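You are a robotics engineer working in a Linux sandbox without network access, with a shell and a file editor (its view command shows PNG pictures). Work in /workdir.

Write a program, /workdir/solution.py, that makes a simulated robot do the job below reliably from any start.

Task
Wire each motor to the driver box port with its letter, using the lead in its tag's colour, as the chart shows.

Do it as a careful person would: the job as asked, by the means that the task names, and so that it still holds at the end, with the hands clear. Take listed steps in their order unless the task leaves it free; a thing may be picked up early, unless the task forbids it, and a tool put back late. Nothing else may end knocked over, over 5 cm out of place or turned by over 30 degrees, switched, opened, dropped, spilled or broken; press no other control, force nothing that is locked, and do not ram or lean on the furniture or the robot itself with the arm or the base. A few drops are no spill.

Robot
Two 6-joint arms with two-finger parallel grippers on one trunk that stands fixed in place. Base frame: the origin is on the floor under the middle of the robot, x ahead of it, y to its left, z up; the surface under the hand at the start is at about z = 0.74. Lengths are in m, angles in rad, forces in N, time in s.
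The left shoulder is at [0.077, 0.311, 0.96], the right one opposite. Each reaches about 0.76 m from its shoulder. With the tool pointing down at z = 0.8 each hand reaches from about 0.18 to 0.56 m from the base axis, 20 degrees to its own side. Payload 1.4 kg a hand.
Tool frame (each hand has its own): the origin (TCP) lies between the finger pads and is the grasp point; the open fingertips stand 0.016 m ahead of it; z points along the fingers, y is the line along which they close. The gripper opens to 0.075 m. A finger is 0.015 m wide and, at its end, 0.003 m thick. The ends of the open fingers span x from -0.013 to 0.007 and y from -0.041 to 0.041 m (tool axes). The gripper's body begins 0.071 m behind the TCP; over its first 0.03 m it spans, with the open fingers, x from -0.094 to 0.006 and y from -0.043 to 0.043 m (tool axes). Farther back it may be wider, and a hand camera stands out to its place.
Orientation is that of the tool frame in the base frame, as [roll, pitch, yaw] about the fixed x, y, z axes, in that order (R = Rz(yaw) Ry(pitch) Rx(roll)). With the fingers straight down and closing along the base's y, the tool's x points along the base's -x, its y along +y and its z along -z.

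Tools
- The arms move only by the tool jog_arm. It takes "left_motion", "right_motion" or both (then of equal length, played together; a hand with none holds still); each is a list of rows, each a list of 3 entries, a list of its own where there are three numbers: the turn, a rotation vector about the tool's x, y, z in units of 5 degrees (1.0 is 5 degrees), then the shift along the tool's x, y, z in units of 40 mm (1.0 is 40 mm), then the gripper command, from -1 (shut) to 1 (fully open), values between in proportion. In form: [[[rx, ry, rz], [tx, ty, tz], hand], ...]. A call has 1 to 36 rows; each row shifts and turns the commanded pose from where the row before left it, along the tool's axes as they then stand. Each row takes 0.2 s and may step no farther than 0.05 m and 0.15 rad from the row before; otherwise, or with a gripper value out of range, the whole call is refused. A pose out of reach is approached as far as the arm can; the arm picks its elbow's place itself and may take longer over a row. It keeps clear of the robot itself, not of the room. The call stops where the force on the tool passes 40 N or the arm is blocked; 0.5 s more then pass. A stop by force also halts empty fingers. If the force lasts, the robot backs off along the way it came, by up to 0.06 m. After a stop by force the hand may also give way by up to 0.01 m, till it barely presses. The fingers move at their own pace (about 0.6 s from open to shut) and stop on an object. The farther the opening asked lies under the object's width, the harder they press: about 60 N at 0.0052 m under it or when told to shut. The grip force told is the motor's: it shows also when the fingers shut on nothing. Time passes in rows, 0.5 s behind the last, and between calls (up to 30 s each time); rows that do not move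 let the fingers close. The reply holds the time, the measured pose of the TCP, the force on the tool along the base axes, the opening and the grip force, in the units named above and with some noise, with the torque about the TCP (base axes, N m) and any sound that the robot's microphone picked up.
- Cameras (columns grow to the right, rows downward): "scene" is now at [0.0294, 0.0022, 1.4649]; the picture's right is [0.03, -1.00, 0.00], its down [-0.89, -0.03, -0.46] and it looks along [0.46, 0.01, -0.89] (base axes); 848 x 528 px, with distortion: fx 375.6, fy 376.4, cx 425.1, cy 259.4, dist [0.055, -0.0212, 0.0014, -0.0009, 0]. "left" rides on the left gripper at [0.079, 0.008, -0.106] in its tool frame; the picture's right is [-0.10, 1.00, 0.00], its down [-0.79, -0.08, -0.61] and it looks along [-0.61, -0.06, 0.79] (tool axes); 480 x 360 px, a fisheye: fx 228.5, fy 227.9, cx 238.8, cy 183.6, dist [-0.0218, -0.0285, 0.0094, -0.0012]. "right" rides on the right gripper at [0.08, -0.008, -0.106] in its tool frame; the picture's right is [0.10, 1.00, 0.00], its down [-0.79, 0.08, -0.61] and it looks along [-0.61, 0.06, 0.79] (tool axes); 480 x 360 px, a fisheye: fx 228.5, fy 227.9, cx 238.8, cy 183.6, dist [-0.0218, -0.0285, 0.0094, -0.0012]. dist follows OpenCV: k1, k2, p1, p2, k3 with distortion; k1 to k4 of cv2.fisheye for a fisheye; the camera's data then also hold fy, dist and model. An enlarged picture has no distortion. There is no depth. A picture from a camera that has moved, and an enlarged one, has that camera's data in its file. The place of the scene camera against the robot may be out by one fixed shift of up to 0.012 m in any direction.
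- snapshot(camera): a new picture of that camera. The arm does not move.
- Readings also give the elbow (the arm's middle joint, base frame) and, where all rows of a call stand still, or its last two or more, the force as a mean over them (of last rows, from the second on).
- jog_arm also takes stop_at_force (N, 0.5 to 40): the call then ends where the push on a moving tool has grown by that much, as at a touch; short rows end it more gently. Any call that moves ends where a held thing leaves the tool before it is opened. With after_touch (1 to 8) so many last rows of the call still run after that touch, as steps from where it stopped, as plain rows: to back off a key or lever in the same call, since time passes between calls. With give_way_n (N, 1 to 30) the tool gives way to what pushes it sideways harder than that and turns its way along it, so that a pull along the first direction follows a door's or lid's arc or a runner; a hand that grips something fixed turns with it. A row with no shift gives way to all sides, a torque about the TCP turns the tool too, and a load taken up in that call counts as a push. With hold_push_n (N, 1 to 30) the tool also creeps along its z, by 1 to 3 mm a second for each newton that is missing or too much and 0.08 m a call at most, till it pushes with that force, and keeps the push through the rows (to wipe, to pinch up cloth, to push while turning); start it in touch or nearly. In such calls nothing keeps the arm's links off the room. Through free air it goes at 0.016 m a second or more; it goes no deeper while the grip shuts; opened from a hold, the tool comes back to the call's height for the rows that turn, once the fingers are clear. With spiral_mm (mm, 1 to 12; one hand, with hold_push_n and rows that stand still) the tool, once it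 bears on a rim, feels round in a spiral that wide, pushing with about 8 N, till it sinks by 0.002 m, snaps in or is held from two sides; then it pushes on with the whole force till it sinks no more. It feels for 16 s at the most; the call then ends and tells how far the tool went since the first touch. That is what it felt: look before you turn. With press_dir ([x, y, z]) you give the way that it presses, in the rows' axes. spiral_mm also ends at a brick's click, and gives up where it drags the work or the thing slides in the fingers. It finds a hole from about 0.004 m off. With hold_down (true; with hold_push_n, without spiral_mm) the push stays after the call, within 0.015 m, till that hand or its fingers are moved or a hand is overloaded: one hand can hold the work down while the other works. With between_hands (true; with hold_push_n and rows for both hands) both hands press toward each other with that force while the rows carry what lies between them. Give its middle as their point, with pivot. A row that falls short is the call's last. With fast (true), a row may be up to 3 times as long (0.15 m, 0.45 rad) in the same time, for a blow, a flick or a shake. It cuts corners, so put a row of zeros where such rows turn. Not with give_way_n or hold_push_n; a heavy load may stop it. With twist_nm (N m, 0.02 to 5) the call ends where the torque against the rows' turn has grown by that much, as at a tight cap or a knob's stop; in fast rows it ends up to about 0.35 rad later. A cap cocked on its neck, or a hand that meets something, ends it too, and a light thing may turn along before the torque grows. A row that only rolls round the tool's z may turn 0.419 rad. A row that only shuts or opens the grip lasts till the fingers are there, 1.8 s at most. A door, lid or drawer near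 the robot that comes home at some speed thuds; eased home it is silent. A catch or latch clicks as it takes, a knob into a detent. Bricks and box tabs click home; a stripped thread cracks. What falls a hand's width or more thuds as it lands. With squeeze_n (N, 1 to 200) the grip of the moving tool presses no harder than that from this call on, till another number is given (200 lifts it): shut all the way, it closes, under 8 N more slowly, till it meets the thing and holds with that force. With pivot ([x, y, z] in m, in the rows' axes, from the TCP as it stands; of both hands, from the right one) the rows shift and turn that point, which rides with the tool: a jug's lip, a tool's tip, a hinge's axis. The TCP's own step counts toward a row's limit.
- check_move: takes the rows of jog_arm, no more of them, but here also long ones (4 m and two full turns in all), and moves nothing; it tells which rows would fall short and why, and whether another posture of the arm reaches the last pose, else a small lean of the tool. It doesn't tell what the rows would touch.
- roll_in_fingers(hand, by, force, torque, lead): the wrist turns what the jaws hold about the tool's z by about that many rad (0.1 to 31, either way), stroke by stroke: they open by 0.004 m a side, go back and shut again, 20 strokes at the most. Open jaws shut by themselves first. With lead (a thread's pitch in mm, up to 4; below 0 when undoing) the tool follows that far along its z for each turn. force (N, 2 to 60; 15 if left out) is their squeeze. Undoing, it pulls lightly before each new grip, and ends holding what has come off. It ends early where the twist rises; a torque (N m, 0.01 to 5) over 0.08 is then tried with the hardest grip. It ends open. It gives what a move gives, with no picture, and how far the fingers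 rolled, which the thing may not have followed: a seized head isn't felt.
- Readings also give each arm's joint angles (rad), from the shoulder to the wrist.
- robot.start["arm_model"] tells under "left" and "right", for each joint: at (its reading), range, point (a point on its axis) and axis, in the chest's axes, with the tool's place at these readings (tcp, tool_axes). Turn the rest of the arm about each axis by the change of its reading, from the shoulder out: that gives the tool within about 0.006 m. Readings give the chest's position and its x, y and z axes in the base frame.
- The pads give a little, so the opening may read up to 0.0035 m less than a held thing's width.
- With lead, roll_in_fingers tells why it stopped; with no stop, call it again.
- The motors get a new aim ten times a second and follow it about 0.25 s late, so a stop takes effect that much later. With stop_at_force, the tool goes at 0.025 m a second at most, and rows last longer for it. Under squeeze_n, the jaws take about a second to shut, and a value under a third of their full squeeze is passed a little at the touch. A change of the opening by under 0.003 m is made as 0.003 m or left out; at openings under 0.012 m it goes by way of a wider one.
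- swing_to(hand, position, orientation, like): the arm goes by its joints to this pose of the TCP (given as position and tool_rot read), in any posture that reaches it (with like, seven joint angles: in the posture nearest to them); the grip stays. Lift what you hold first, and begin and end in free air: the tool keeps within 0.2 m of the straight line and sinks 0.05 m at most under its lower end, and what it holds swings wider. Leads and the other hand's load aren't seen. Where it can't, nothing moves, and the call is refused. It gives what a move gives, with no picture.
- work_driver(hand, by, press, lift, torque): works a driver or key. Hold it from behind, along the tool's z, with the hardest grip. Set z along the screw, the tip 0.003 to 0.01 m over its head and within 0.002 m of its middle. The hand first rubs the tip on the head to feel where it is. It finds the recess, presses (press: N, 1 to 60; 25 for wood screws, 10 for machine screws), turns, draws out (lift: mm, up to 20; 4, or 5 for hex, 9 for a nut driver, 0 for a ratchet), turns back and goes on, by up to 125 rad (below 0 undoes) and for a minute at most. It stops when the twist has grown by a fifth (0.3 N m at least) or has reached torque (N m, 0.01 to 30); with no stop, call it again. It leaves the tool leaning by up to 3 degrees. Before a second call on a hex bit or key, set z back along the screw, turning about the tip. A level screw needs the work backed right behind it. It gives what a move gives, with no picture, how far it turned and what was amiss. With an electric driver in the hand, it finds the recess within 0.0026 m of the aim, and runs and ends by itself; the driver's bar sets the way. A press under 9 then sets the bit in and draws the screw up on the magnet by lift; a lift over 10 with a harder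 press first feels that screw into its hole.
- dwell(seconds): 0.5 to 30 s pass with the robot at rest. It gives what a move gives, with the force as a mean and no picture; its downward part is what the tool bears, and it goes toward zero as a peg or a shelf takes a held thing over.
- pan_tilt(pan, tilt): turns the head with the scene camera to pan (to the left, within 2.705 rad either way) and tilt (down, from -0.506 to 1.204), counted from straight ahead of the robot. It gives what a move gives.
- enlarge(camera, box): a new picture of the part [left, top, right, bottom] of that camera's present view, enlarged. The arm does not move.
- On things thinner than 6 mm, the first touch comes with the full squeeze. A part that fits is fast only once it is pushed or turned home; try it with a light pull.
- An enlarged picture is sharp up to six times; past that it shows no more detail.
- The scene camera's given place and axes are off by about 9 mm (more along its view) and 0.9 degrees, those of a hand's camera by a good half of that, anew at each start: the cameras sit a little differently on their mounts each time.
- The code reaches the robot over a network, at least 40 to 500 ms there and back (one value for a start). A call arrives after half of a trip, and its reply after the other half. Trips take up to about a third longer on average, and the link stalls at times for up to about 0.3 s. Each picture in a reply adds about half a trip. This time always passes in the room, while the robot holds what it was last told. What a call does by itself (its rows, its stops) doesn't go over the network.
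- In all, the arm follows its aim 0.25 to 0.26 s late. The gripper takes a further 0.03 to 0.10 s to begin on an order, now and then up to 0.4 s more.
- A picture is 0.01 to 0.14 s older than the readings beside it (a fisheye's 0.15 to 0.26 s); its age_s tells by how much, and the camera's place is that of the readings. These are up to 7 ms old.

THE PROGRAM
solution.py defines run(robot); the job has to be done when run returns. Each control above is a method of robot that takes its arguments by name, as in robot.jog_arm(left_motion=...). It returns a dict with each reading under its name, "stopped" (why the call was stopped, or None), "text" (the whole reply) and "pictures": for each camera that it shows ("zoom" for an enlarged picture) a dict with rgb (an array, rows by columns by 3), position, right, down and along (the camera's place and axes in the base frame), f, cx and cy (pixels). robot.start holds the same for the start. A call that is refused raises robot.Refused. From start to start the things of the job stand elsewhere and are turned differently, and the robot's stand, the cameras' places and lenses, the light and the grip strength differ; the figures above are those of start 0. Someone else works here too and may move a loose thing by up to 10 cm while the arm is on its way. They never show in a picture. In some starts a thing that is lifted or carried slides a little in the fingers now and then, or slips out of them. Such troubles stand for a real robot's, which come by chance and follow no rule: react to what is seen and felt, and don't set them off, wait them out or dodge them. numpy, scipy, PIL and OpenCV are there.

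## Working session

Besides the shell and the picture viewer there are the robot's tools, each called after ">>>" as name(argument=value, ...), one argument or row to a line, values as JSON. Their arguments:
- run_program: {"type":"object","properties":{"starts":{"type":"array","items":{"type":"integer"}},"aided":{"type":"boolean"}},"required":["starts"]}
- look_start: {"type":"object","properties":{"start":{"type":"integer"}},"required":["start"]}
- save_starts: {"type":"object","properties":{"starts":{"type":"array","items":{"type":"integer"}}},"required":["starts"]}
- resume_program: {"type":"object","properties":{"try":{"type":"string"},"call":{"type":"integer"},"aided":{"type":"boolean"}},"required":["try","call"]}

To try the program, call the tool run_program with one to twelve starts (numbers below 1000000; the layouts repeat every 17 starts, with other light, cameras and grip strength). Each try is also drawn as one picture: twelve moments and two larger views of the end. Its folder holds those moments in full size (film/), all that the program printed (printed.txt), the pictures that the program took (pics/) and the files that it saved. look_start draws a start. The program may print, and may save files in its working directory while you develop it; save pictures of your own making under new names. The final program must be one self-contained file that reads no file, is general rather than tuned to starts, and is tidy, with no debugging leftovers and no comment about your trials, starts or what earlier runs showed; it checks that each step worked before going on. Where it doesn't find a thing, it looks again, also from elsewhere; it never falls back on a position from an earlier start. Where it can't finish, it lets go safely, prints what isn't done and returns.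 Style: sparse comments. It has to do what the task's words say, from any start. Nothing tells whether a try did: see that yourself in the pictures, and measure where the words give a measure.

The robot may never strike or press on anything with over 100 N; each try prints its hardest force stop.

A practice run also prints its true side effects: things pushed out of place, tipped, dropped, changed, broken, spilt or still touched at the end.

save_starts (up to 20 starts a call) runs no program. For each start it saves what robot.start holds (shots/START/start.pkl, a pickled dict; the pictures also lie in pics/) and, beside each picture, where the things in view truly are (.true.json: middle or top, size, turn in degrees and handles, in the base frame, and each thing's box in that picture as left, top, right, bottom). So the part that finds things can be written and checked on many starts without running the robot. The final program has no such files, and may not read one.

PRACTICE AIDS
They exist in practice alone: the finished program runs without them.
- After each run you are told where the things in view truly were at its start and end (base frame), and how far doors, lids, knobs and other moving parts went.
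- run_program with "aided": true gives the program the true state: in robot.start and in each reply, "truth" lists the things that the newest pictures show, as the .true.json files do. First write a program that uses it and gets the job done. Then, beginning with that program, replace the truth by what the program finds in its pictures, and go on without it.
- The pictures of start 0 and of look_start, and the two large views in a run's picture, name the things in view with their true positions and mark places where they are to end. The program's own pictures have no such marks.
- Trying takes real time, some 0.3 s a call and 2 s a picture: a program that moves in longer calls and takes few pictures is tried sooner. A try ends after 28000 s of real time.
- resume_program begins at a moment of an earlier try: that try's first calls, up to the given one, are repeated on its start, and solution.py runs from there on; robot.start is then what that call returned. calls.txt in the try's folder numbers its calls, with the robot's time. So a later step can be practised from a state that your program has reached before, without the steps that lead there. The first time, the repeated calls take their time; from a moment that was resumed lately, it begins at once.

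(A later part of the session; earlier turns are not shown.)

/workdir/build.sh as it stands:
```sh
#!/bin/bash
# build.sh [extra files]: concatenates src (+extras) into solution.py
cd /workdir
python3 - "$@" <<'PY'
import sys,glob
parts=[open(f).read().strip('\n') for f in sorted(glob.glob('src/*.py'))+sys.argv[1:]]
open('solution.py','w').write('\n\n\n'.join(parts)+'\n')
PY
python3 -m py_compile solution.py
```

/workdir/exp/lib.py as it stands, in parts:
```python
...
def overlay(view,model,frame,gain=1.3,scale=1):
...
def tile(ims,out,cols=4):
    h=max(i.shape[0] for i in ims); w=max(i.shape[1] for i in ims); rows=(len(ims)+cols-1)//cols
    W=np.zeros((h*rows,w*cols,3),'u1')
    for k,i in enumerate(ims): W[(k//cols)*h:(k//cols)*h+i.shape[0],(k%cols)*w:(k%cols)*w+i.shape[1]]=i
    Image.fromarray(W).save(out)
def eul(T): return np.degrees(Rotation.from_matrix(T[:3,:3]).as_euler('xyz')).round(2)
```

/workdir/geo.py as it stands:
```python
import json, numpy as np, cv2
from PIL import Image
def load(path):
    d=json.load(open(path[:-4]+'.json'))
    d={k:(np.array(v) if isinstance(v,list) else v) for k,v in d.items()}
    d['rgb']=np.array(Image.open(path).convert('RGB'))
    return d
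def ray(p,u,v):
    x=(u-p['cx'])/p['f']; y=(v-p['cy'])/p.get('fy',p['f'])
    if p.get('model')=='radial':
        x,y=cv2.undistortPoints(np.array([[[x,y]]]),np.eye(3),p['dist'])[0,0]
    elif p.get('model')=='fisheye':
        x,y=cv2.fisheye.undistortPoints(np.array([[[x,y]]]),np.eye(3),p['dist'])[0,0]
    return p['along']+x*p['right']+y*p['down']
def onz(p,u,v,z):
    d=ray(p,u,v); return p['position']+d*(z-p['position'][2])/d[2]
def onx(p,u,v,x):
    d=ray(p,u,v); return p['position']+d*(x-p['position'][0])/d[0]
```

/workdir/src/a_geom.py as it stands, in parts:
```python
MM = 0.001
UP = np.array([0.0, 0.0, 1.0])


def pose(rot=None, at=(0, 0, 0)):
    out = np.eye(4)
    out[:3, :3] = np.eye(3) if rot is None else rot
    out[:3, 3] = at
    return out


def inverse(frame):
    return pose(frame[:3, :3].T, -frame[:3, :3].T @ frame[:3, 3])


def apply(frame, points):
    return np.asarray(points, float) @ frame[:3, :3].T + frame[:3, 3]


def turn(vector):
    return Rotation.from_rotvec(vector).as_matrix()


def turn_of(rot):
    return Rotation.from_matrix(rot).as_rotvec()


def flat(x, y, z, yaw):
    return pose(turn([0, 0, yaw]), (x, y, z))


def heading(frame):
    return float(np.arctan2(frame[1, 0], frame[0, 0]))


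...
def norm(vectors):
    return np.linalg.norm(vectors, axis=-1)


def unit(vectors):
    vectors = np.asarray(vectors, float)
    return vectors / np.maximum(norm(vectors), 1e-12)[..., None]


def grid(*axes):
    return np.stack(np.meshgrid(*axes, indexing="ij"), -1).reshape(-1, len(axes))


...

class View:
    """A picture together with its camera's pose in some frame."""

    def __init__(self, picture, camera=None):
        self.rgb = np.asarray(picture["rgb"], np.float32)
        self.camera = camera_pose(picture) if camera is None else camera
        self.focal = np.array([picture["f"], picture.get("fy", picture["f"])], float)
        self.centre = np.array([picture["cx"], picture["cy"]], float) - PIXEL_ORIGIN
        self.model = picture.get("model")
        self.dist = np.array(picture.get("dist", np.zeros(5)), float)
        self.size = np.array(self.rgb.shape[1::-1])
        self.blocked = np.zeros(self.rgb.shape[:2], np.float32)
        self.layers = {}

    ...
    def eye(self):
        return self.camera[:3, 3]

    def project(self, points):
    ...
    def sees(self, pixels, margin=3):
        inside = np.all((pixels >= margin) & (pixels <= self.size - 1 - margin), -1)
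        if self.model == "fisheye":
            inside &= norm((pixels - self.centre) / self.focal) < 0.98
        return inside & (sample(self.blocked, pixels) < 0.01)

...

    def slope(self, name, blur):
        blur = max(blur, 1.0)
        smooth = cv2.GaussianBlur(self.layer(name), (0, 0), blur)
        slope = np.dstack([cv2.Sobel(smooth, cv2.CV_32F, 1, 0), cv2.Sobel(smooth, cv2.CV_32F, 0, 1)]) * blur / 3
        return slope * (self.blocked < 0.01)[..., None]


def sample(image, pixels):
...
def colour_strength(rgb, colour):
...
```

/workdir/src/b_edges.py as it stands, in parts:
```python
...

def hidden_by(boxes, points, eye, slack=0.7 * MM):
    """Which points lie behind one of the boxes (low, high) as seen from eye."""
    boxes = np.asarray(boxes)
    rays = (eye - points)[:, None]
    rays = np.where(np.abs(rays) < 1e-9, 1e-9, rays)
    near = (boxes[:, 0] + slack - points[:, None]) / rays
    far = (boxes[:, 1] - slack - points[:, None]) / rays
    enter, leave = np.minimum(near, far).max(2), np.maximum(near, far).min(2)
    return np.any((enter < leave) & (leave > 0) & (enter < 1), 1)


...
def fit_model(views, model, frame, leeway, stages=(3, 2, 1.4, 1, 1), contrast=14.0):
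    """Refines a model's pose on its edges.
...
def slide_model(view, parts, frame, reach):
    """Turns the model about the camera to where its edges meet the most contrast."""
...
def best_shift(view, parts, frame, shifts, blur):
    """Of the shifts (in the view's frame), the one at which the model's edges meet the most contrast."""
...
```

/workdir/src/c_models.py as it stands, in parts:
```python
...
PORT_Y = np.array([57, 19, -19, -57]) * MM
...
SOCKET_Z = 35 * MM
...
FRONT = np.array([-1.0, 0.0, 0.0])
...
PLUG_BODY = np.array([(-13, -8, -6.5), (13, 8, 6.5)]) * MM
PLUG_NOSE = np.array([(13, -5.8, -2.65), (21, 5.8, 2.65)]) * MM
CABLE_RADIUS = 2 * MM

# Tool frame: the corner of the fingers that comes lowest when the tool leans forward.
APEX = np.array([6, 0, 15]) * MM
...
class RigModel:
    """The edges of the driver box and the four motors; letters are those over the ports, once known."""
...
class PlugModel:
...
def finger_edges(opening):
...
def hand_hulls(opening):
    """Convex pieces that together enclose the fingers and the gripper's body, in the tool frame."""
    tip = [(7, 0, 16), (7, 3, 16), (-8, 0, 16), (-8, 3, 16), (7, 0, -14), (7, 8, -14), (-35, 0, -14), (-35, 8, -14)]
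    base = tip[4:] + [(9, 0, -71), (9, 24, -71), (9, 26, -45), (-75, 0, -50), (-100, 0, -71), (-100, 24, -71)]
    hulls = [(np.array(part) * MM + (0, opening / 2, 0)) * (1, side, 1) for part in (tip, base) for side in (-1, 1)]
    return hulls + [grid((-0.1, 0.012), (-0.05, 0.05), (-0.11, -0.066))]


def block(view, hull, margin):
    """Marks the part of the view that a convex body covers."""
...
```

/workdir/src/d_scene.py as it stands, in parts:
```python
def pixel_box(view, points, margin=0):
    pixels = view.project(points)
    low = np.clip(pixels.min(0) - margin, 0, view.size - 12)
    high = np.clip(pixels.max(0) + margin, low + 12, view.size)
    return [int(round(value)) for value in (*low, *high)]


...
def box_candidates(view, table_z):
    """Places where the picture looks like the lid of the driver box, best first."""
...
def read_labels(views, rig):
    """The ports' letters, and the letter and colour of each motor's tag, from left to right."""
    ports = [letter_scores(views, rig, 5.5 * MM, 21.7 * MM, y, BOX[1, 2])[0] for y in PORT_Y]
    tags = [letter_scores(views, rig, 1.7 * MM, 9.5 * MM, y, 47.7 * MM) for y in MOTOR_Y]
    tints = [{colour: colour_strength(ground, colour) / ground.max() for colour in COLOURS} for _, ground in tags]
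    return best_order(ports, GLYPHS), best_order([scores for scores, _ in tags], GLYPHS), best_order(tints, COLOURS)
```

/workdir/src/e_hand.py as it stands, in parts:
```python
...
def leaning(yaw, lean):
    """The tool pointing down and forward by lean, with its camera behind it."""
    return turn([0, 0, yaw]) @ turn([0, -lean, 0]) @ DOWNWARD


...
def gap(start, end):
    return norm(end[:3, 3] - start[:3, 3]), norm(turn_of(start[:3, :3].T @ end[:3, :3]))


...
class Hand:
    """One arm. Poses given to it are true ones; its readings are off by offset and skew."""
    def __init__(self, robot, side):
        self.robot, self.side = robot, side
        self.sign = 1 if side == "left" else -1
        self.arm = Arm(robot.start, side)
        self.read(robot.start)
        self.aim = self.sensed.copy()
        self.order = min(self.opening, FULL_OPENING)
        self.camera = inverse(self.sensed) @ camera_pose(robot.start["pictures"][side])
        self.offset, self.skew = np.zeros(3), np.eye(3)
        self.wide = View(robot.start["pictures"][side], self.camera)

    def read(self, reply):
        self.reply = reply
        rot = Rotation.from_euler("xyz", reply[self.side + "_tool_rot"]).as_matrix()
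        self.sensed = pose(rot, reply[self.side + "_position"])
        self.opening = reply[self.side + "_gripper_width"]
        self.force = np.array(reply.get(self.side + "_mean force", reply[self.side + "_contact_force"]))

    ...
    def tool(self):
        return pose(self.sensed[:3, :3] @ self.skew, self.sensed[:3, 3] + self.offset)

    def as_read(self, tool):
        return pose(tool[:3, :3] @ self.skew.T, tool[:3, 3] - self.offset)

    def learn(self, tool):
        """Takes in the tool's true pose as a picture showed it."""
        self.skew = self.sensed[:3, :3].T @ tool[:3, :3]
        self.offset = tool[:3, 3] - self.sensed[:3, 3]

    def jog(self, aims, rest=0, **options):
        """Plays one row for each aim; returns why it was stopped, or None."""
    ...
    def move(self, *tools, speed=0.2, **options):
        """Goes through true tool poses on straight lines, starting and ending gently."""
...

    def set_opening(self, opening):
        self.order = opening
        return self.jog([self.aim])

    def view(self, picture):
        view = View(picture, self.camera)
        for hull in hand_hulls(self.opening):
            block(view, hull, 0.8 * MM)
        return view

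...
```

View /workdir/tmp/a.png

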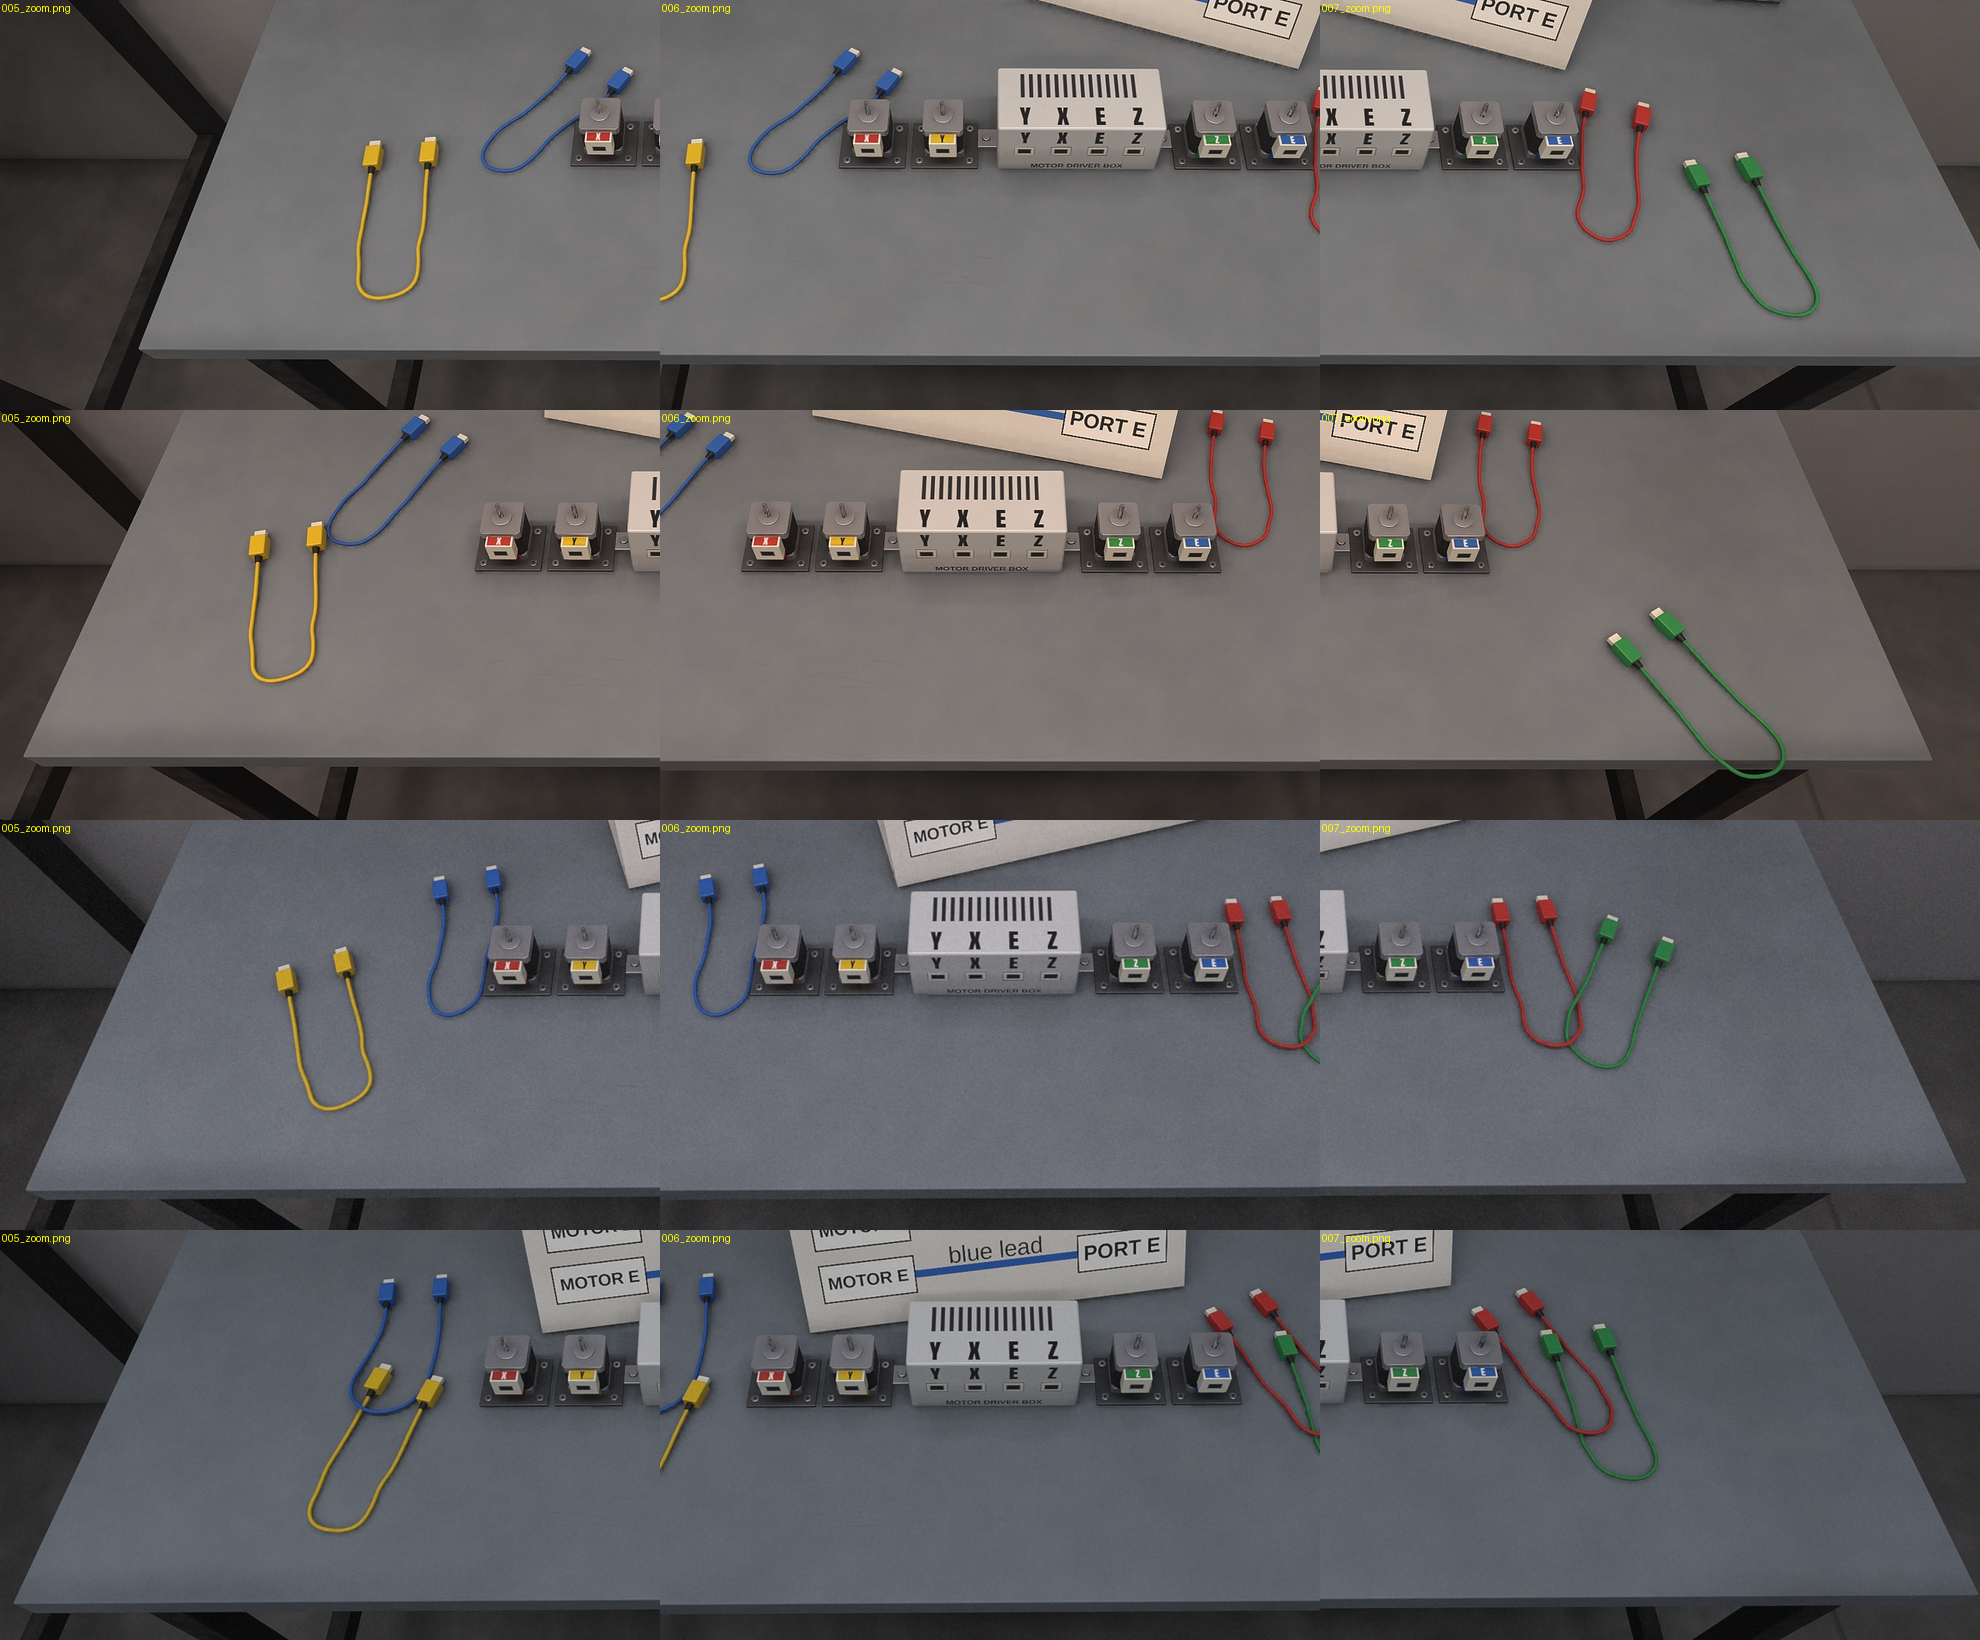

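```bash
cd /workdir && python3 - <<'E'
s=open('src/a_geom.py').read()
s=s.replace('''        self.rgb = np.asarray(picture["rgb"], np.float32)
''','''        self.rgb = balanced(np.asarray(picture["rgb"], np.float32))
''')
s=s.replace('''class View:
''','''def balanced(rgb):
    """Scales the channels so that the room's greys come out neutral and the table near GREY."""
    pixels = rgb[::4, ::4].reshape(-1, 3)
    pixels = pixels[pixels.mean(1) > 0.55 * np.percentile(pixels.mean(1), 80)] + 1
    cast = np.median(pixels / pixels.mean(1, keepdims=True), 0)
    return rgb * (GREY / np.clip(np.median(pixels.mean(1)), 70, 160) / cast).astype(np.float32)


class View:
''')
s=s.replace('''UP = np.array([0.0, 0.0, 1.0])
''','''UP = np.array([0.0, 0.0, 1.0])
GREY = 120.0
''')
s=s.replace('''    def slope(self''','''    def tint(self, colour):
        """From 0 to 1: how surely each pixel has this colour."""
        if (colour,) not in self.layers:
            smooth = cv2.GaussianBlur(self.rgb, (0, 0), 0.7)
            self.layers[colour,] = np.clip((colour_strength(smooth, colour) / (smooth.max(2) + 20) - 0.14) / 0.16, 0, 1)
        return self.layers[colour,]

    def slope(self''')
open('src/a_geom.py','w').write(s)

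s=open('src/b_edges.py').read()
s=s.replace('''def hidden_by(boxes, points, eye, slack=0.7 * MM):
    """Which points lie behind one of the boxes (low, high) as seen from eye."""
    boxes = np.asarray(boxes)
    rays = (eye - points)[:, None]
    rays = np.where(np.abs(rays) < 1e-9, 1e-9, rays)
    near = (boxes[:, 0] + slack - points[:, None]) / rays
    far = (boxes[:, 1] - slack - points[:, None]) / rays
    enter, leave = np.minimum(near, far).max(2), np.maximum(near, far).min(2)
    return np.any((enter < leave) & (leave > 0) & (enter < 1), 1)
''','''def ray_hits(boxes, origins, rays, slack=0.0):
    """For each ray and box (low, high): after how many of its lengths the ray enters the box, or infinity."""
    boxes, origins = np.asarray(boxes), np.asarray(origins)[..., None, :]
    rays = np.where(np.abs(rays) < 1e-9, 1e-9, rays)[:, None]
    near, far = (boxes[:, 0] + slack - origins) / rays, (boxes[:, 1] - slack - origins) / rays
    enter, leave = np.minimum(near, far).max(2), np.maximum(near, far).min(2)
    return np.where((enter < leave) & (leave > 0), enter, np.inf)


def hidden_by(boxes, points, eye, slack=0.7 * MM):
    return np.any(ray_hits(boxes, points, eye - points, slack) < 1, 1)
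''')
open('src/b_edges.py','w').write(s)

s=open('src/c_models.py').read()
s=s.replace('''CABLE_RADIUS = 2 * MM
''','''PLUG_CONE = np.array([(-21, -2.8, -2.8), (-13, 2.8, 2.8)]) * MM
PLUG_TAIL = np.array([(-30, -1.6, -1.6), (-21, 1.6, 1.6)]) * MM
CABLE_RADIUS = 2 * MM
''')
open('src/c_models.py','w').write(s)
E
cat > src/d_leads.py <<'E'
class Patch:
    """The pixels around a place where a plug may be, for judging poses by the colours they predict."""

    def __init__(self, view, colour, centre):
        self.eye = view.eye
        across = unit(np.cross(centre - view.eye, view.camera[:3, 1]))
        steps = np.arange(-30, 30.1, 1.2) * MM
        points = centre + grid(steps, steps) @ [across, np.cross(unit(centre - view.eye), across)]
        pixels = view.project(points)
        self.rays, self.seen = unit(points - view.eye), view.sees(pixels, 0)
        tint, rgb = sample(view.tint(colour), pixels), sample(view.rgb, pixels)
        pale = np.clip((rgb.min(1) / GREY - 1.0) / 0.3, 0, 1)
        dark = np.clip((0.8 - rgb.max(1) / GREY) / 0.25, 0, 1)
        self.votes = (2 * np.c_[tint, pale, dark, tint] - 1) * (1, 1.5, 1.5, 0.7) * self.seen[:, None]

    def match(self, plug):
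        """The sum of the votes for a plug in that pose, and the share of its pixels that agree."""
        hits = ray_hits([PLUG_BODY, PLUG_NOSE, PLUG_CONE, PLUG_TAIL], apply(inverse(plug), self.eye), self.rays @ plug[:3, :3])
        covered = np.isfinite(hits.min(1)) & self.seen
        votes = self.votes[covered, hits[covered].argmin(1)]
        return float(votes.sum()), float(np.sum(votes > 0) / max(len(votes), 40))


def on_level(view, pixels, z):
    rays = view.rays(pixels)
    return view.eye + rays * ((z - view.eye[2]) / np.minimum(rays[:, 2], -0.02))[:, None]


def thick_spots(view, colour, z):
    """The middles, at height z, of the patches of a colour that are too thick to be cable."""
    mask = ((view.tint(colour) > 0.5) & (view.blocked < 0.01)).astype(np.uint8)
    rows, columns = np.nonzero(mask)
    if not len(rows):
        return np.zeros((0, 3))
    pixels = np.c_[columns, rows]
    size = norm(on_level(view, pixels, z) - view.eye) / view.focal[0]
    filled = cv2.morphologyEx(mask, cv2.MORPH_CLOSE, np.ones((3, 3), np.uint8))
    cores = np.zeros_like(mask)
    cores[rows, columns] = (cv2.distanceTransform(filled, cv2.DIST_L2, 5)[rows, columns] - 0.5) * size > 3.7 * MM
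    _, _, stats, middles = cv2.connectedComponentsWithStats(cores)
    order = np.argsort(-stats[1:, cv2.CC_STAT_AREA])[:8] + 1
    return on_level(view, middles[order], z) if len(order) else np.zeros((0, 3))


def fit_plug(view, colour, guesses, leeway):
    """Refines the guesses that match best; returns the best fit, with its match as agreement."""
    patch = Patch(view, colour, guesses[0][:3, 3])
    model, fits = PlugModel(colour), []
    for guess in sorted(guesses, key=lambda plug: -patch.match(plug)[0])[:3]:
        across = unit(np.cross(guess[:3, 3] - view.eye, UP))
        steps = np.arange(-5, 5.1, 0.7) * MM
        shifts = grid(steps, steps) @ [across, np.cross(UP, across)]
        guess = best_shift(view, model(apply(inverse(guess), view.eye)), guess, shifts, 0.7 * MM)
        fit = fit_model([view], model, guess, leeway)
        fit.votes, fit.agreement = patch.match(fit.frame)
        fits.append(fit)
    return max(fits, key=lambda fit: fit.votes * (0.5 + fit.share))


def lying_poses(middle, table_z):
    """A plug flat on the table, on its broad or its narrow side, in every direction."""
    return [flat(*middle[:2], table_z + height, yaw) @ pose(turn([roll, 0, 0]))
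            for roll, height in ((0, PLUG_BODY[1, 2]), (np.pi / 2, PLUG_BODY[1, 1]))
            for yaw in np.radians(np.arange(0, 360, 12))]


def find_plugs(view, colour, table_z, leeway, near=None, within=np.inf):
    """The plugs of a colour that lie on the table, the surest first."""
    spots = [spot for spot in thick_spots(view, colour, table_z + 6.5 * MM) if near is None or norm(spot - near) < within]
    fits = [fit_plug(view, colour, lying_poses(spot, table_z), leeway) for spot in spots]
    found = []
    for fit in sorted(fits, key=lambda fit: -fit.agreement - fit.share):
        if fit.agreement > 0.75 and fit.share > 0.5 and all(gap(fit.frame, other.frame)[0] > 0.011 for other in found):
            found.append(fit)
    return found
E
cat > exp/t3.py <<'E'
exec(open('/workdir/exp/lib.py').read())
ims=[]
for st in (3,5,6,15):
    D=f'runs/007_start{st}/'
    truth=pickle.load(open(D+'truth.pkl','rb'))
    v=View(geo.load(D+'pics/006_zoom.png'))
    rig=fit_model([v],RigModel(),box_candidates(View(geo.load(D+'pics/004_scene.png')),0.74)[0],[.02,.02,.02,.02,.02,.05]); rig=rig.frame
    level=flat(rig[0,3],rig[1,3],0.74,heading(rig)); fix=level@inverse(rig)
    print(st,rig[:3,3],eul(rig))
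    for n,cols in (('005',('yellow','blue')),('007',('red','green'))):
        v=View(geo.load(D+f'pics/{n}_zoom.png')); v.camera=fix@v.camera
        for c in cols:
            t=time.time()
            spots=thick_spots(v,c,0.7465)
            for sp in spots:
                f=fit_plug(v,c,lying_poses(sp,0.74),[.01,.01,.002,.03,.03,.2])
                tr=[(norm(np.array(k['centre'])-apply(f.frame,(0,0,0))),k) for k in truth if k['name']==c+' plug']
                d,k=min(tr,key=lambda a:a[0])
                print(' ',c,((f.frame[:3,3]-k['centre'])*1000).round(1),eul(f.frame),k['yaw']+90,'share %.2f agr %.2f votes %.0f'%(f.share,f.agreement,f.votes))
                p=np.round(v.project(f.frame[:3,3])).astype(int)
                im=overlay(v,PlugModel(c),f.frame,scale=3)
                im=np.pad(im,((100,100),(100,100),(0,0)))
                ims.append(im[p[1]*3:p[1]*3+200,p[0]*3:p[0]*3+200])
tile(ims,'tmp/a.png',9)
E
python3 exp/t3.py
```

```text
3 [ 0.5137 -0.0925  0.7295] [ 0.18  0.16 -0.25]
  yellow [ 5.6  8.1 -0.4] [-0.21  0.45  4.91] 5.0 share 0.96 agr 0.98 votes 451
  yellow [ 5.9  8.5 -0.9] [-0.13  0.34  5.09] 5.0 share 0.96 agr 0.98 votes 450
  blue [ 6.1  8.1 -2. ] [  0.38   0.17 -30.43] -30.0 share 0.99 agr 0.93 votes 425
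  blue [ 6.6  7.4 -2.2] [  0.72   0.28 -30.26] -30.0 share 1.00 agr 0.90 votes 407
  red [ 3.5  6.2 -2.1] [ -0.62   0.01 -20.02] -19.0 share 0.99 agr 0.96 votes 399
  red [ 4.2  5.5 -2.6] [ -2.08   0.03 -20.24] -19.0 share 0.85 agr 0.97 votes 386
  green [ 3.6  5.3 -2.9] [0.52 0.19 8.87] 9.0 share 0.96 agr 0.88 votes 407
  green [ 4.   5.8 -2.9] [-0.42  0.03  9.01] 9.0 share 0.96 agr 0.88 votes 405
  green [ 46.7 220.7  -5.9] [ 87.24 -33.08 165.64] 9.0 share 0.21 agr 0.45 votes -26
  green [ 43.6 236.4   0.6] [ 91.48 -16.95 140.58] 9.0 share 0.15 agr 0.43 votes -48
5 [0.514  0.0088 0.7423] [ 0.55 -0.17  0.05]
  yellow [ 3.6  9.5 -0.4] [ 0.03  0.29 11.7 ] 11.0 share 0.97 agr 0.97 votes 436
  yellow [3.3 9.3 0.1] [-0.5   0.15 11.38] 11.0 share 0.93 agr 0.98 votes 437
  yellow [   3.2 -273.1    5.1] [ 88.58  15.72 -77.08] 11.0 share 0.38 agr 0.53 votes 1
  blue [ 6.2 10.8 -3.2] [ -0.81   0.18 -30.65] -31.0 share 0.99 agr 0.91 votes 428
  blue [ 6.4 11.1 -3.2] [ -0.56   0.2  -30.67] -31.0 share 0.99 agr 0.91 votes 426
  red [ 6.2  7.8 -2.2] [ -2.33  -0.27 -15.2 ] -14.0 share 0.85 agr 0.96 votes 359
  red [ 5.6  8.2 -1.9] [ -4.02   0.18 -15.75] -14.0 share 0.98 agr 0.95 votes 344
  green [ 6.2  6.8 -4. ] [ 0.01 -1.65 32.28] 31.0 share 0.99 agr 0.91 votes 449
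  green [ 6.6  5.9 -4.3] [ 0.54 -1.76 32.53] 31.0 share 0.99 agr 0.90 votes 444
  green [143.5 243.3  -8.5] [ 94.75  -4.04 164.58] 31.0 share 0.23 agr 0.36 votes -103
  green [132.5 238.9   0.3] [  0.98   0.4  134.02] 31.0 share 0.18 agr 0.38 votes -134
  green [-123.4  -87.6    2.1] [ 90.36  -3.35 -61.59] 31.0 share 0.15 agr 0.42 votes -37
6 [ 0.4942 -0.0033  0.7496] [-0.05  0.01  0.31]
  yellow [-17.8  -2.5  -1.1] [-0.34 -0.11 22.5 ] 22.0 share 0.92 agr 0.99 votes 426
  yellow [-17.4  -1.6  -1.8] [ 0.87 -0.01 22.84] 22.0 share 0.95 agr 0.99 votes 414
  yellow [ -25.6 -261.1   -0.5] [ -0.06   3.06 -86.4 ] 22.0 share 0.37 agr 0.51 votes 14
  blue [-16.   -0.6  -2.5] [ 2.28 -0.34 16.16] 15.0 share 0.85 agr 0.93 votes 345
  blue [-15.3  -1.6  -2.4] [ 3.79 -0.37 16.05] 15.0 share 0.95 agr 0.94 votes 340
  red [-12.9  -3.1  -1.6] [-0.08  0.09  4.8 ] 5.0 share 0.95 agr 0.97 votes 445
  red [-12.3  -3.1  -2.2] [-0.54 -0.11  1.31] 1.0 share 0.91 agr 0.96 votes 411
  green [-12.3  -4.9  -2.5] [ -4.74  -0.51 -29.7 ] -29.0 share 0.86 agr 0.91 votes 327
  green [-12.   -5.1  -3.6] [ -3.39   1.19 -28.68] -28.0 share 0.98 agr 0.93 votes 325
  green [-53.  231.5  -6.5] [ 95.11  -7.4  163.95] -28.0 share 0.20 agr 0.34 votes -114
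  green [-58.9 215.9   0.1] [ 85.17 -17.33 173.12] -28.0 share 0.28 agr 0.36 votes -99
15 [ 0.4876 -0.003   0.7577] [-0.13  0.65  0.35]
  yellow [-24.2  -1.8  -1.1] [  0.3    0.34 -14.89] -15.0 share 0.97 agr 0.97 votes 477
  yellow [-24.3  -2.1  -0.5] [  0.49   0.04 -14.86] -15.0 share 1.00 agr 0.96 votes 468
  yellow [  -5.1 -158.8    1.5] [ 90.83  10.64 -58.19] -15.0 share 0.28 agr 0.55 votes 60
  blue [-23.2  -0.6  -2. ] [ 0.18 -0.24  7.06] 6.0 share 0.91 agr 0.93 votes 376
  blue [-23.3  -0.5  -1.8] [ 0.3  -0.29  7.42] 6.0 share 0.90 agr 0.92 votes 369
  blue [  -0.4 -243.2    1.3] [ 89.65 -11.87 170.91] 6.0 share 0.37 agr 0.38 votes -54
  red [-18.6  -3.1  -2.3] [-0.37  0.43 25.8 ] 26.0 share 0.98 agr 0.95 votes 463
  red [-19.8  -2.8  -1.5] [-1.05  0.65 25.13] 26.0 share 0.86 agr 0.85 votes 336
  green [-17.8  -3.6  -2.6] [-1.46  0.2   7.48] 7.0 share 0.96 agr 0.88 votes 388
  green [-19.7  -3.3  -1.1] [0.07 0.39 7.75] 7.0 share 0.91 agr 0.87 votes 379
  green [-59.5 150.6   3. ] [ 85.88 -16.59 173.33] 7.0 share 0.27 agr 0.35 votes -88
  green [-52.5 166.   -4.6] [ 93.51  -5.24 164.35] 7.0 share 0.24 agr 0.33 votes -107
```

View /workdir/tmp/a.png

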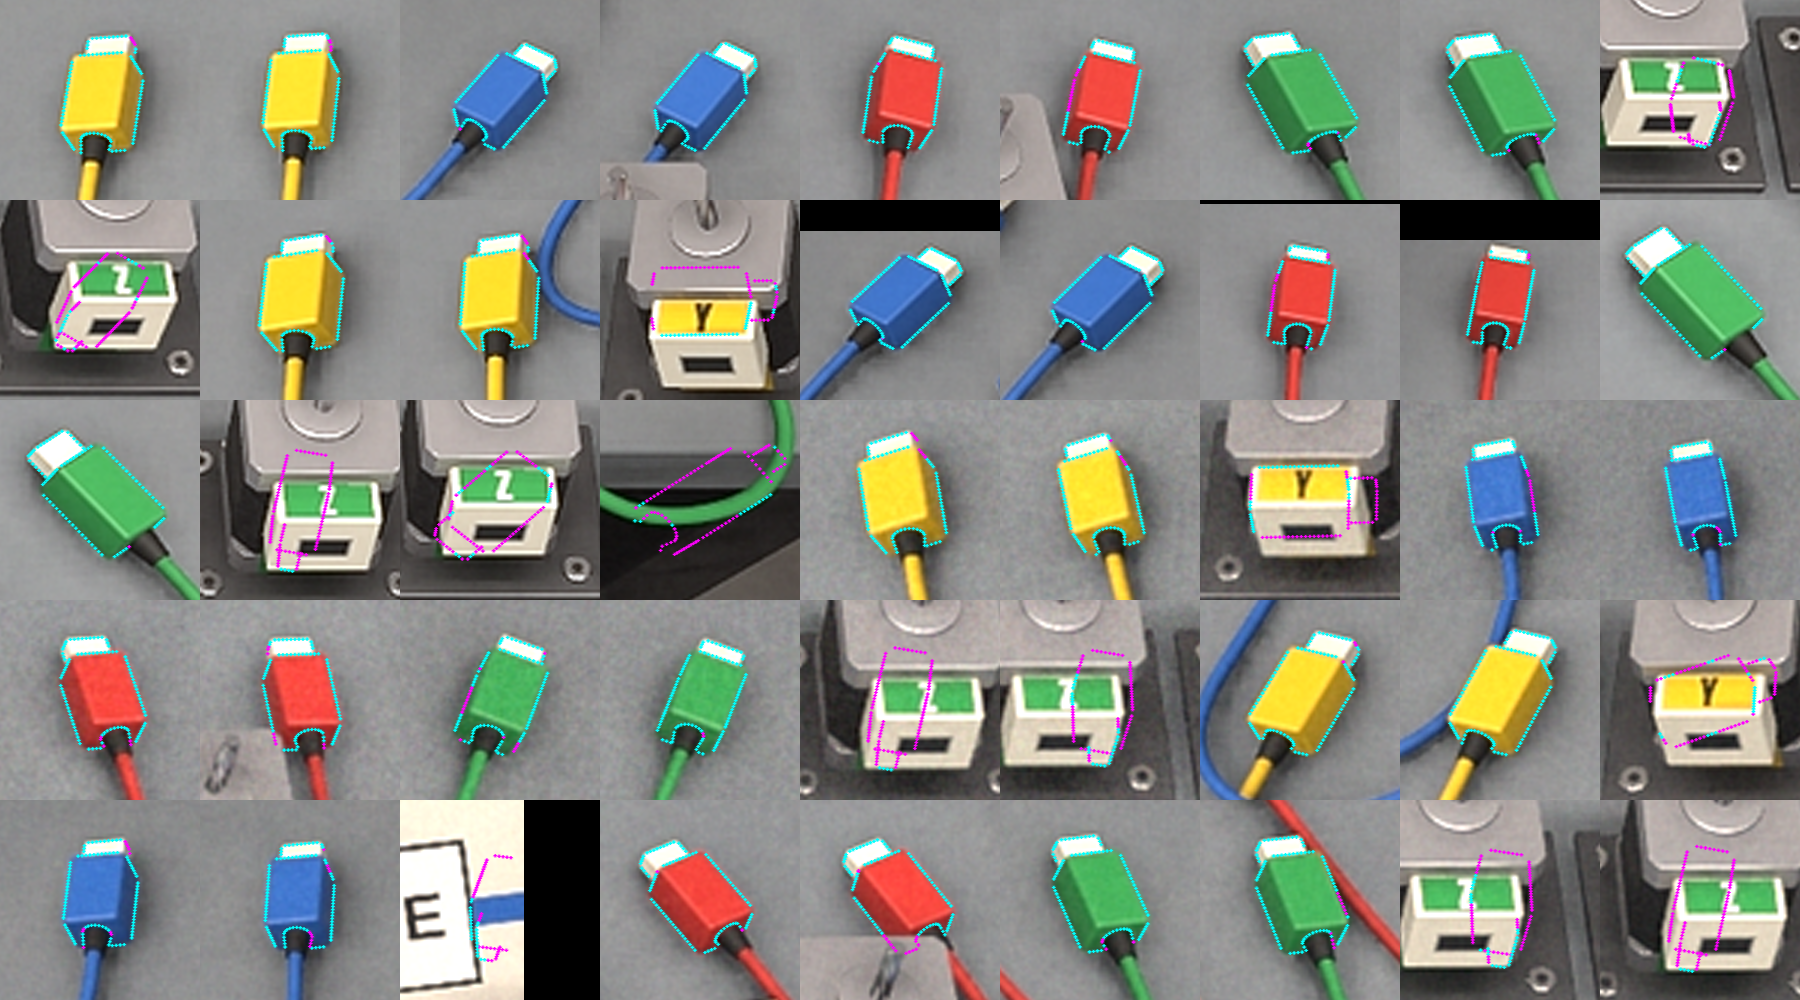

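```bash
cd /workdir && python3 - <<'E'
s=open('src/e_hand.py').read()
a=s.index('    def set_opening')
s=s[:a]+'''    def settle(self, tool, tolerance=0.7 * MM, tries=3):
        """Leads the command beyond the pose by as much as the soft joints stay behind."""
        for _ in range(tries):
            wanted = self.as_read(tool)
            shift, angle = gap(self.sensed, wanted)
            if shift < tolerance and angle < 12 * tolerance:
                break
            aim = pose(wanted[:3, :3] @ self.sensed[:3, :3].T @ self.aim[:3, :3],
                       self.aim[:3, 3] + wanted[:3, 3] - self.sensed[:3, 3])
            if gap(aim, wanted)[0] > 0.015 or gap(aim, self.aim)[1] > 0.1 or self.jog([aim]):
                break

    def set_opening(self, opening, **options):
        self.order = opening
        return self.jog([self.aim], **options)

    def view(self, picture):
        view = View(picture, self.tool @ self.camera)
        for hull in hand_hulls(self.opening):
            block(view, apply(self.tool, hull), 0.8 * MM)
        return view

    def look(self):
        return self.view(self.robot.snapshot(camera=self.side)["pictures"][self.side])

    def look_closely(self, point, half_width):
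        self.lens.camera = self.tool @ self.camera
        middle = np.clip(self.lens.project(point), 60, self.lens.size - 60)
        half = np.clip(half_width * self.lens.focal[0] / norm(point - self.lens.eye), 30, 120)
        box = np.r_[np.maximum(middle - half, 0), np.minimum(middle + half, self.lens.size)]
        return self.view(self.robot.enlarge(camera=self.side, box=[int(v) for v in box])["pictures"]["zoom"])

    def find_fingers(self):
        """Corrects the camera's place on the tool from where it sees the fingertips."""
        view = self.look_closely(apply(self.tool, APEX), self.opening / 2 + 0.025)
        view.camera, view.blocked = self.camera, 0 * view.blocked
        parts = [(finger_edges(self.opening), "grey")]
        toward = unit(APEX - view.eye)
        across = unit(np.cross(toward, FRONT))
        shifts = grid(np.arange(-20, 21, 2), np.arange(-13, 14), np.arange(-13, 14)) * MM
        frame = best_shift(view, parts, np.eye(4), shifts @ [toward, across, np.cross(toward, across)], 0.7 * MM)
        fit = fit_model([view], lambda eye: parts, frame, [0.01] * 3 + [0.004] * 3, stages=(2, 1.4, 1, 1))
        if fit.share > 0.7:
            self.camera = inverse(fit.frame) @ self.camera
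        return fit.share > 0.7
'''
s=s.replace('self.wide = View(robot.start["pictures"][side], self.camera)','self.lens = View(robot.start["pictures"][side])')
open('src/e_hand.py','w').write(s)
E
cat > exp/e3.py <<'E'
import pickle
np.set_printoptions(precision=1,suppress=True,linewidth=200)
LOG=open('log.txt','w')
def note(*a): print(*a,file=LOG,flush=True)
def show(T): return '%s %s'%(T[:3,3]*1000,np.degrees(Rotation.from_matrix(T[:3,:3]).as_euler('xyz')))
TABLE_Z=0.74
def grasp_of(lean,along=-8.5*MM,height=-5*MM):
    return pose(leaning(0,lean),(along,0,height))@pose(at=-APEX)
def lifted(T,dz): return pose(at=(0,0,dz))@T
class Job:
    def __init__(self,robot):
        self.robot=robot
        self.hands={s:Hand(robot,s) for s in ('left','right')}
    def park(self,h):
        h.move(pose(leaning(0,0.3),(0.2,h.sign*0.55,1.0)),speed=0.3)
    def scene(self,points=None):
        if points is None: v=View(self.robot.snapshot(camera='scene')['pictures']['scene'])
        else: v=View(self.robot.enlarge(camera='scene',box=pixel_box(self.lens,points))['pictures']['zoom'])
        v.camera=self.fix@v.camera
        return v
    def find_rig(self):
        self.fix=np.eye(4)
        self.robot.pan_tilt(pan=0,tilt=1.03)
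        self.lens=self.scene()
        rig=box_candidates(self.lens,TABLE_Z)[0]
        v=self.scene(apply(rig,grid((-0.03,0.1),(-0.28,0.28),(0,0.07))))
        f=fit_model([v],RigModel(),rig,[.02,.02,.02,.02,.02,.05])
        self.ports,self.motors,self.colours=read_labels([v],f.frame)
        self.model=RigModel(self.ports)
        f=fit_model([v],self.model,f.frame,[.02,.02,.02,.02,.02,.05])
        self.rig=flat(*f.frame[:2,3],TABLE_Z,heading(f.frame))
        self.fix=self.rig@inverse(f.frame); self.lens.camera=self.fix@self.lens.camera
        note('rig',show(self.rig),f.share,self.ports,self.motors,self.colours)
    def see_rig(self,h,y,wide=False):
        if wide:
            w=h.look(); e=self.model(apply(inverse(self.rig),w.eye))[0][0]
            T=slide_model(w,[(e.pick(abs(e.points[:,1]-y)<0.12),'white')],self.rig,0.035)
            f=fit_model([w],self.model,T,[.015,.015,.015,.05,.05,.05],stages=(4,3,2,1.4,1,1))
            h.learn(self.rig@inverse(f.frame)@h.tool)
            note(' wide rig %.2f'%f.share,h.offset*1000,np.degrees(turn_of(h.skew)))
        z=h.look_closely(apply(self.rig,(0,y,0.03)),0.06)
        f=fit_model([z],self.model,self.rig,[.01,.01,.01,.05,.05,.05])
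        z.camera=self.rig@inverse(f.frame)@z.camera
        h.learn(self.rig@inverse(f.frame)@h.tool)
        note(' rig %.2f %d'%(f.share,f.support),h.offset*1000,np.degrees(turn_of(h.skew)))
        return z
    def plugs(self,colour):
        v=self.scene(grid((0.25,0.75),(0.6,0.1) if colour in('yellow','blue') else (-0.6,-0.1),[TABLE_Z]))
        return [f.frame for f in find_plugs(v,colour,TABLE_Z,[.01,.01,.0005,.02,.02,.2])]
    def pick(self,h,colour,plug,lean=np.radians(35)):
        G=grasp_of(lean); h.order=0.036
        h.move(lifted(plug@G,0.09),lifted(plug@G,0.045))
        for k,dz in enumerate((0.02,0.0,None)):
            z=h.look_closely(plug[:3,3],0.06 if k==0 else 0.03)
            if k==0:
                f=find_plugs(z,colour,plug[2,3]-6.5*MM,[.01,.01,.01,.06,.06,.2],plug[:3,3],0.04)[0]
            else: f=fit_plug(z,colour,[plug],[.005,.005,.005,.04,.04,.1])
            plug=f.frame
            note(' plug',show(plug),'%.2f %.2f'%(f.share,f.agreement),'rel',show(inverse(plug)@h.tool@inverse(G)))
            if dz is None: break
            h.move(lifted(plug@G,dz),speed=0.08); note('  moved',show(inverse(lifted(plug@G,dz))@h.tool),h.force)
            h.settle(lifted(plug@G,dz)); note('  settled',show(inverse(lifted(plug@G,dz))@h.tool),h.force)
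        h.set_opening(0.0); note(' closed',h.opening,h.reply[h.side+'_grip_force'])
        h.held=inverse(h.tool)@plug
        h.move(lifted(h.tool,0.03),speed=0.08)
        self.see_held(h,colour,h.look_closely(apply(h.tool,h.held[:3,3]),0.025),G)
    def see_held(self,h,colour,z,G=grasp_of(np.radians(35))):
        f=fit_model([z],PlugModel(colour),h.tool@h.held,[.003,.003,.003,.1,.1,.1])
        h.held=inverse(h.tool)@f.frame
        note(' held',show(G@h.held),'%.2f %d'%(f.share,f.support),np.sqrt(np.diag(f.spread))*[1000,1000,1000,57,57,57],h.opening)
    def insert(self,h,colour,y,**opts):
        seat=self.rig@pose(at=(-13*MM,y,SOCKET_Z))
        def at(back): return seat@pose(at=(-back,0,0))@inverse(h.held)
        h.move(at(0.06),speed=0.15)
        for k,back in enumerate((0.03,0.014,0.014,None)):
            z=self.see_rig(h,y,k==0); self.see_held(h,colour,z)
            note('  plug in seat',show(inverse(seat)@h.tool@h.held))
            if back is None: break
            h.move(at(back),speed=0.06); h.settle(at(back))
        d=(h.tool[:3,:3].T@seat[:3,0]).tolist()
        h.jog([h.aim]*3,press_dir=d,**opts); note(h.reply['text'])
        note('  plug in seat (readings)',show(inverse(seat)@h.tool@h.held), 'aim',show(inverse(h.sensed)@h.aim))
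        z=self.see_rig(h,y); self.see_held(h,colour,z)
        note('  plug in seat',show(inverse(seat)@h.tool@h.held))
        h.set_opening(0.028); note(h.reply['text'])
        h.look_closely(seat[:3,3],0.03)
        h.move(pose(at=(-0.03,0,0.04))@h.tool,speed=0.08)
        h.look_closely(seat[:3,3],0.03)
        h.move(pose(at=(-0.05,0,0.05))@h.tool,speed=0.15)
def run(robot):
    J=Job(robot)
    for h in J.hands.values(): J.park(h)
    J.find_rig()
    for h,colour,y in ((J.hands['right'],'green',PORT_Y[3]),(J.hands['left'],'yellow',PORT_Y[0])):
        P=J.plugs(colour); plug=min(P,key=lambda p:abs(p[1,3]))
        h.move(pose(leaning(0,0.2),(0.33,h.sign*0.42,0.86)))
        note('fingers',h.find_fingers())
        h.move(pose(leaning(0,0.6),apply(J.rig,(-0.12,h.sign*0.14,0.09))))
        J.see_rig(h,h.sign*0.14,True)
        J.pick(h,colour,plug)
        J.insert(h,colour,y,hold_push_n=25,spiral_mm=4)
        J.park(h)
        J.scene(apply(J.rig,grid((-0.25,0.1),(-0.35,0.35),[0])))
E
./build.sh exp/e3.py
```

```text
(no output)
```

>>> run_program(
  starts=[7],
)

```text
start 7: the program ran to its end; ended at 134 s after 97 calls; force stops 0; side effects: none; picture: runs/008_start7/film.png
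truly, at the start (base frame, m): red lead middle [0.573, -0.321, 0.743]; red plug middle [0.676, -0.314, 0.746], turned -103.0 degrees; red plug middle [0.663, -0.373, 0.746], turned -103.0 degrees; yellow lead middle [0.412, 0.503, 0.743]; yellow plug middle [0.512, 0.474, 0.746], turned -123.0 degrees; yellow plug middle [0.479, 0.424, 0.746], turned -123.0 degrees; green lead middle [0.424, -0.5, 0.743]; green plug middle [0.524, -0.474, 0.746], turned -59.0 degrees; green plug middle [0.493, -0.423, 0.746], turned -59.0 degrees; blue lead middle [0.58, 0.343, 0.743]; blue plug middle [0.677, 0.308, 0.746], turned -93.0 degrees; blue plug middle [0.681, 0.368, 0.746], turned -93.0 degrees
truly, at the end (base frame, m): red lead middle [0.573, -0.321, 0.743]; red plug middle [0.676, -0.314, 0.746], turned -103.0 degrees; red plug middle [0.663, -0.373, 0.746], turned -103.0 degrees; yellow lead middle [0.372, 0.12, 0.743]; yellow plug middle [0.411, 0.249, 0.746], turned -30.0 degrees; yellow plug middle [0.489, 0.061, 0.746], turned -99.0 degrees; green lead middle [0.37, -0.12, 0.743]; green plug middle [0.417, -0.244, 0.746], turned -147.0 degrees; green plug middle [0.483, -0.063, 0.746], turned -82.0 degrees; blue lead middle [0.58, 0.343, 0.743]; blue plug middle [0.677, 0.308, 0.746], turned -93.0 degrees; blue plug middle [0.681, 0.368, 0.746], turned -93.0 degrees
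```

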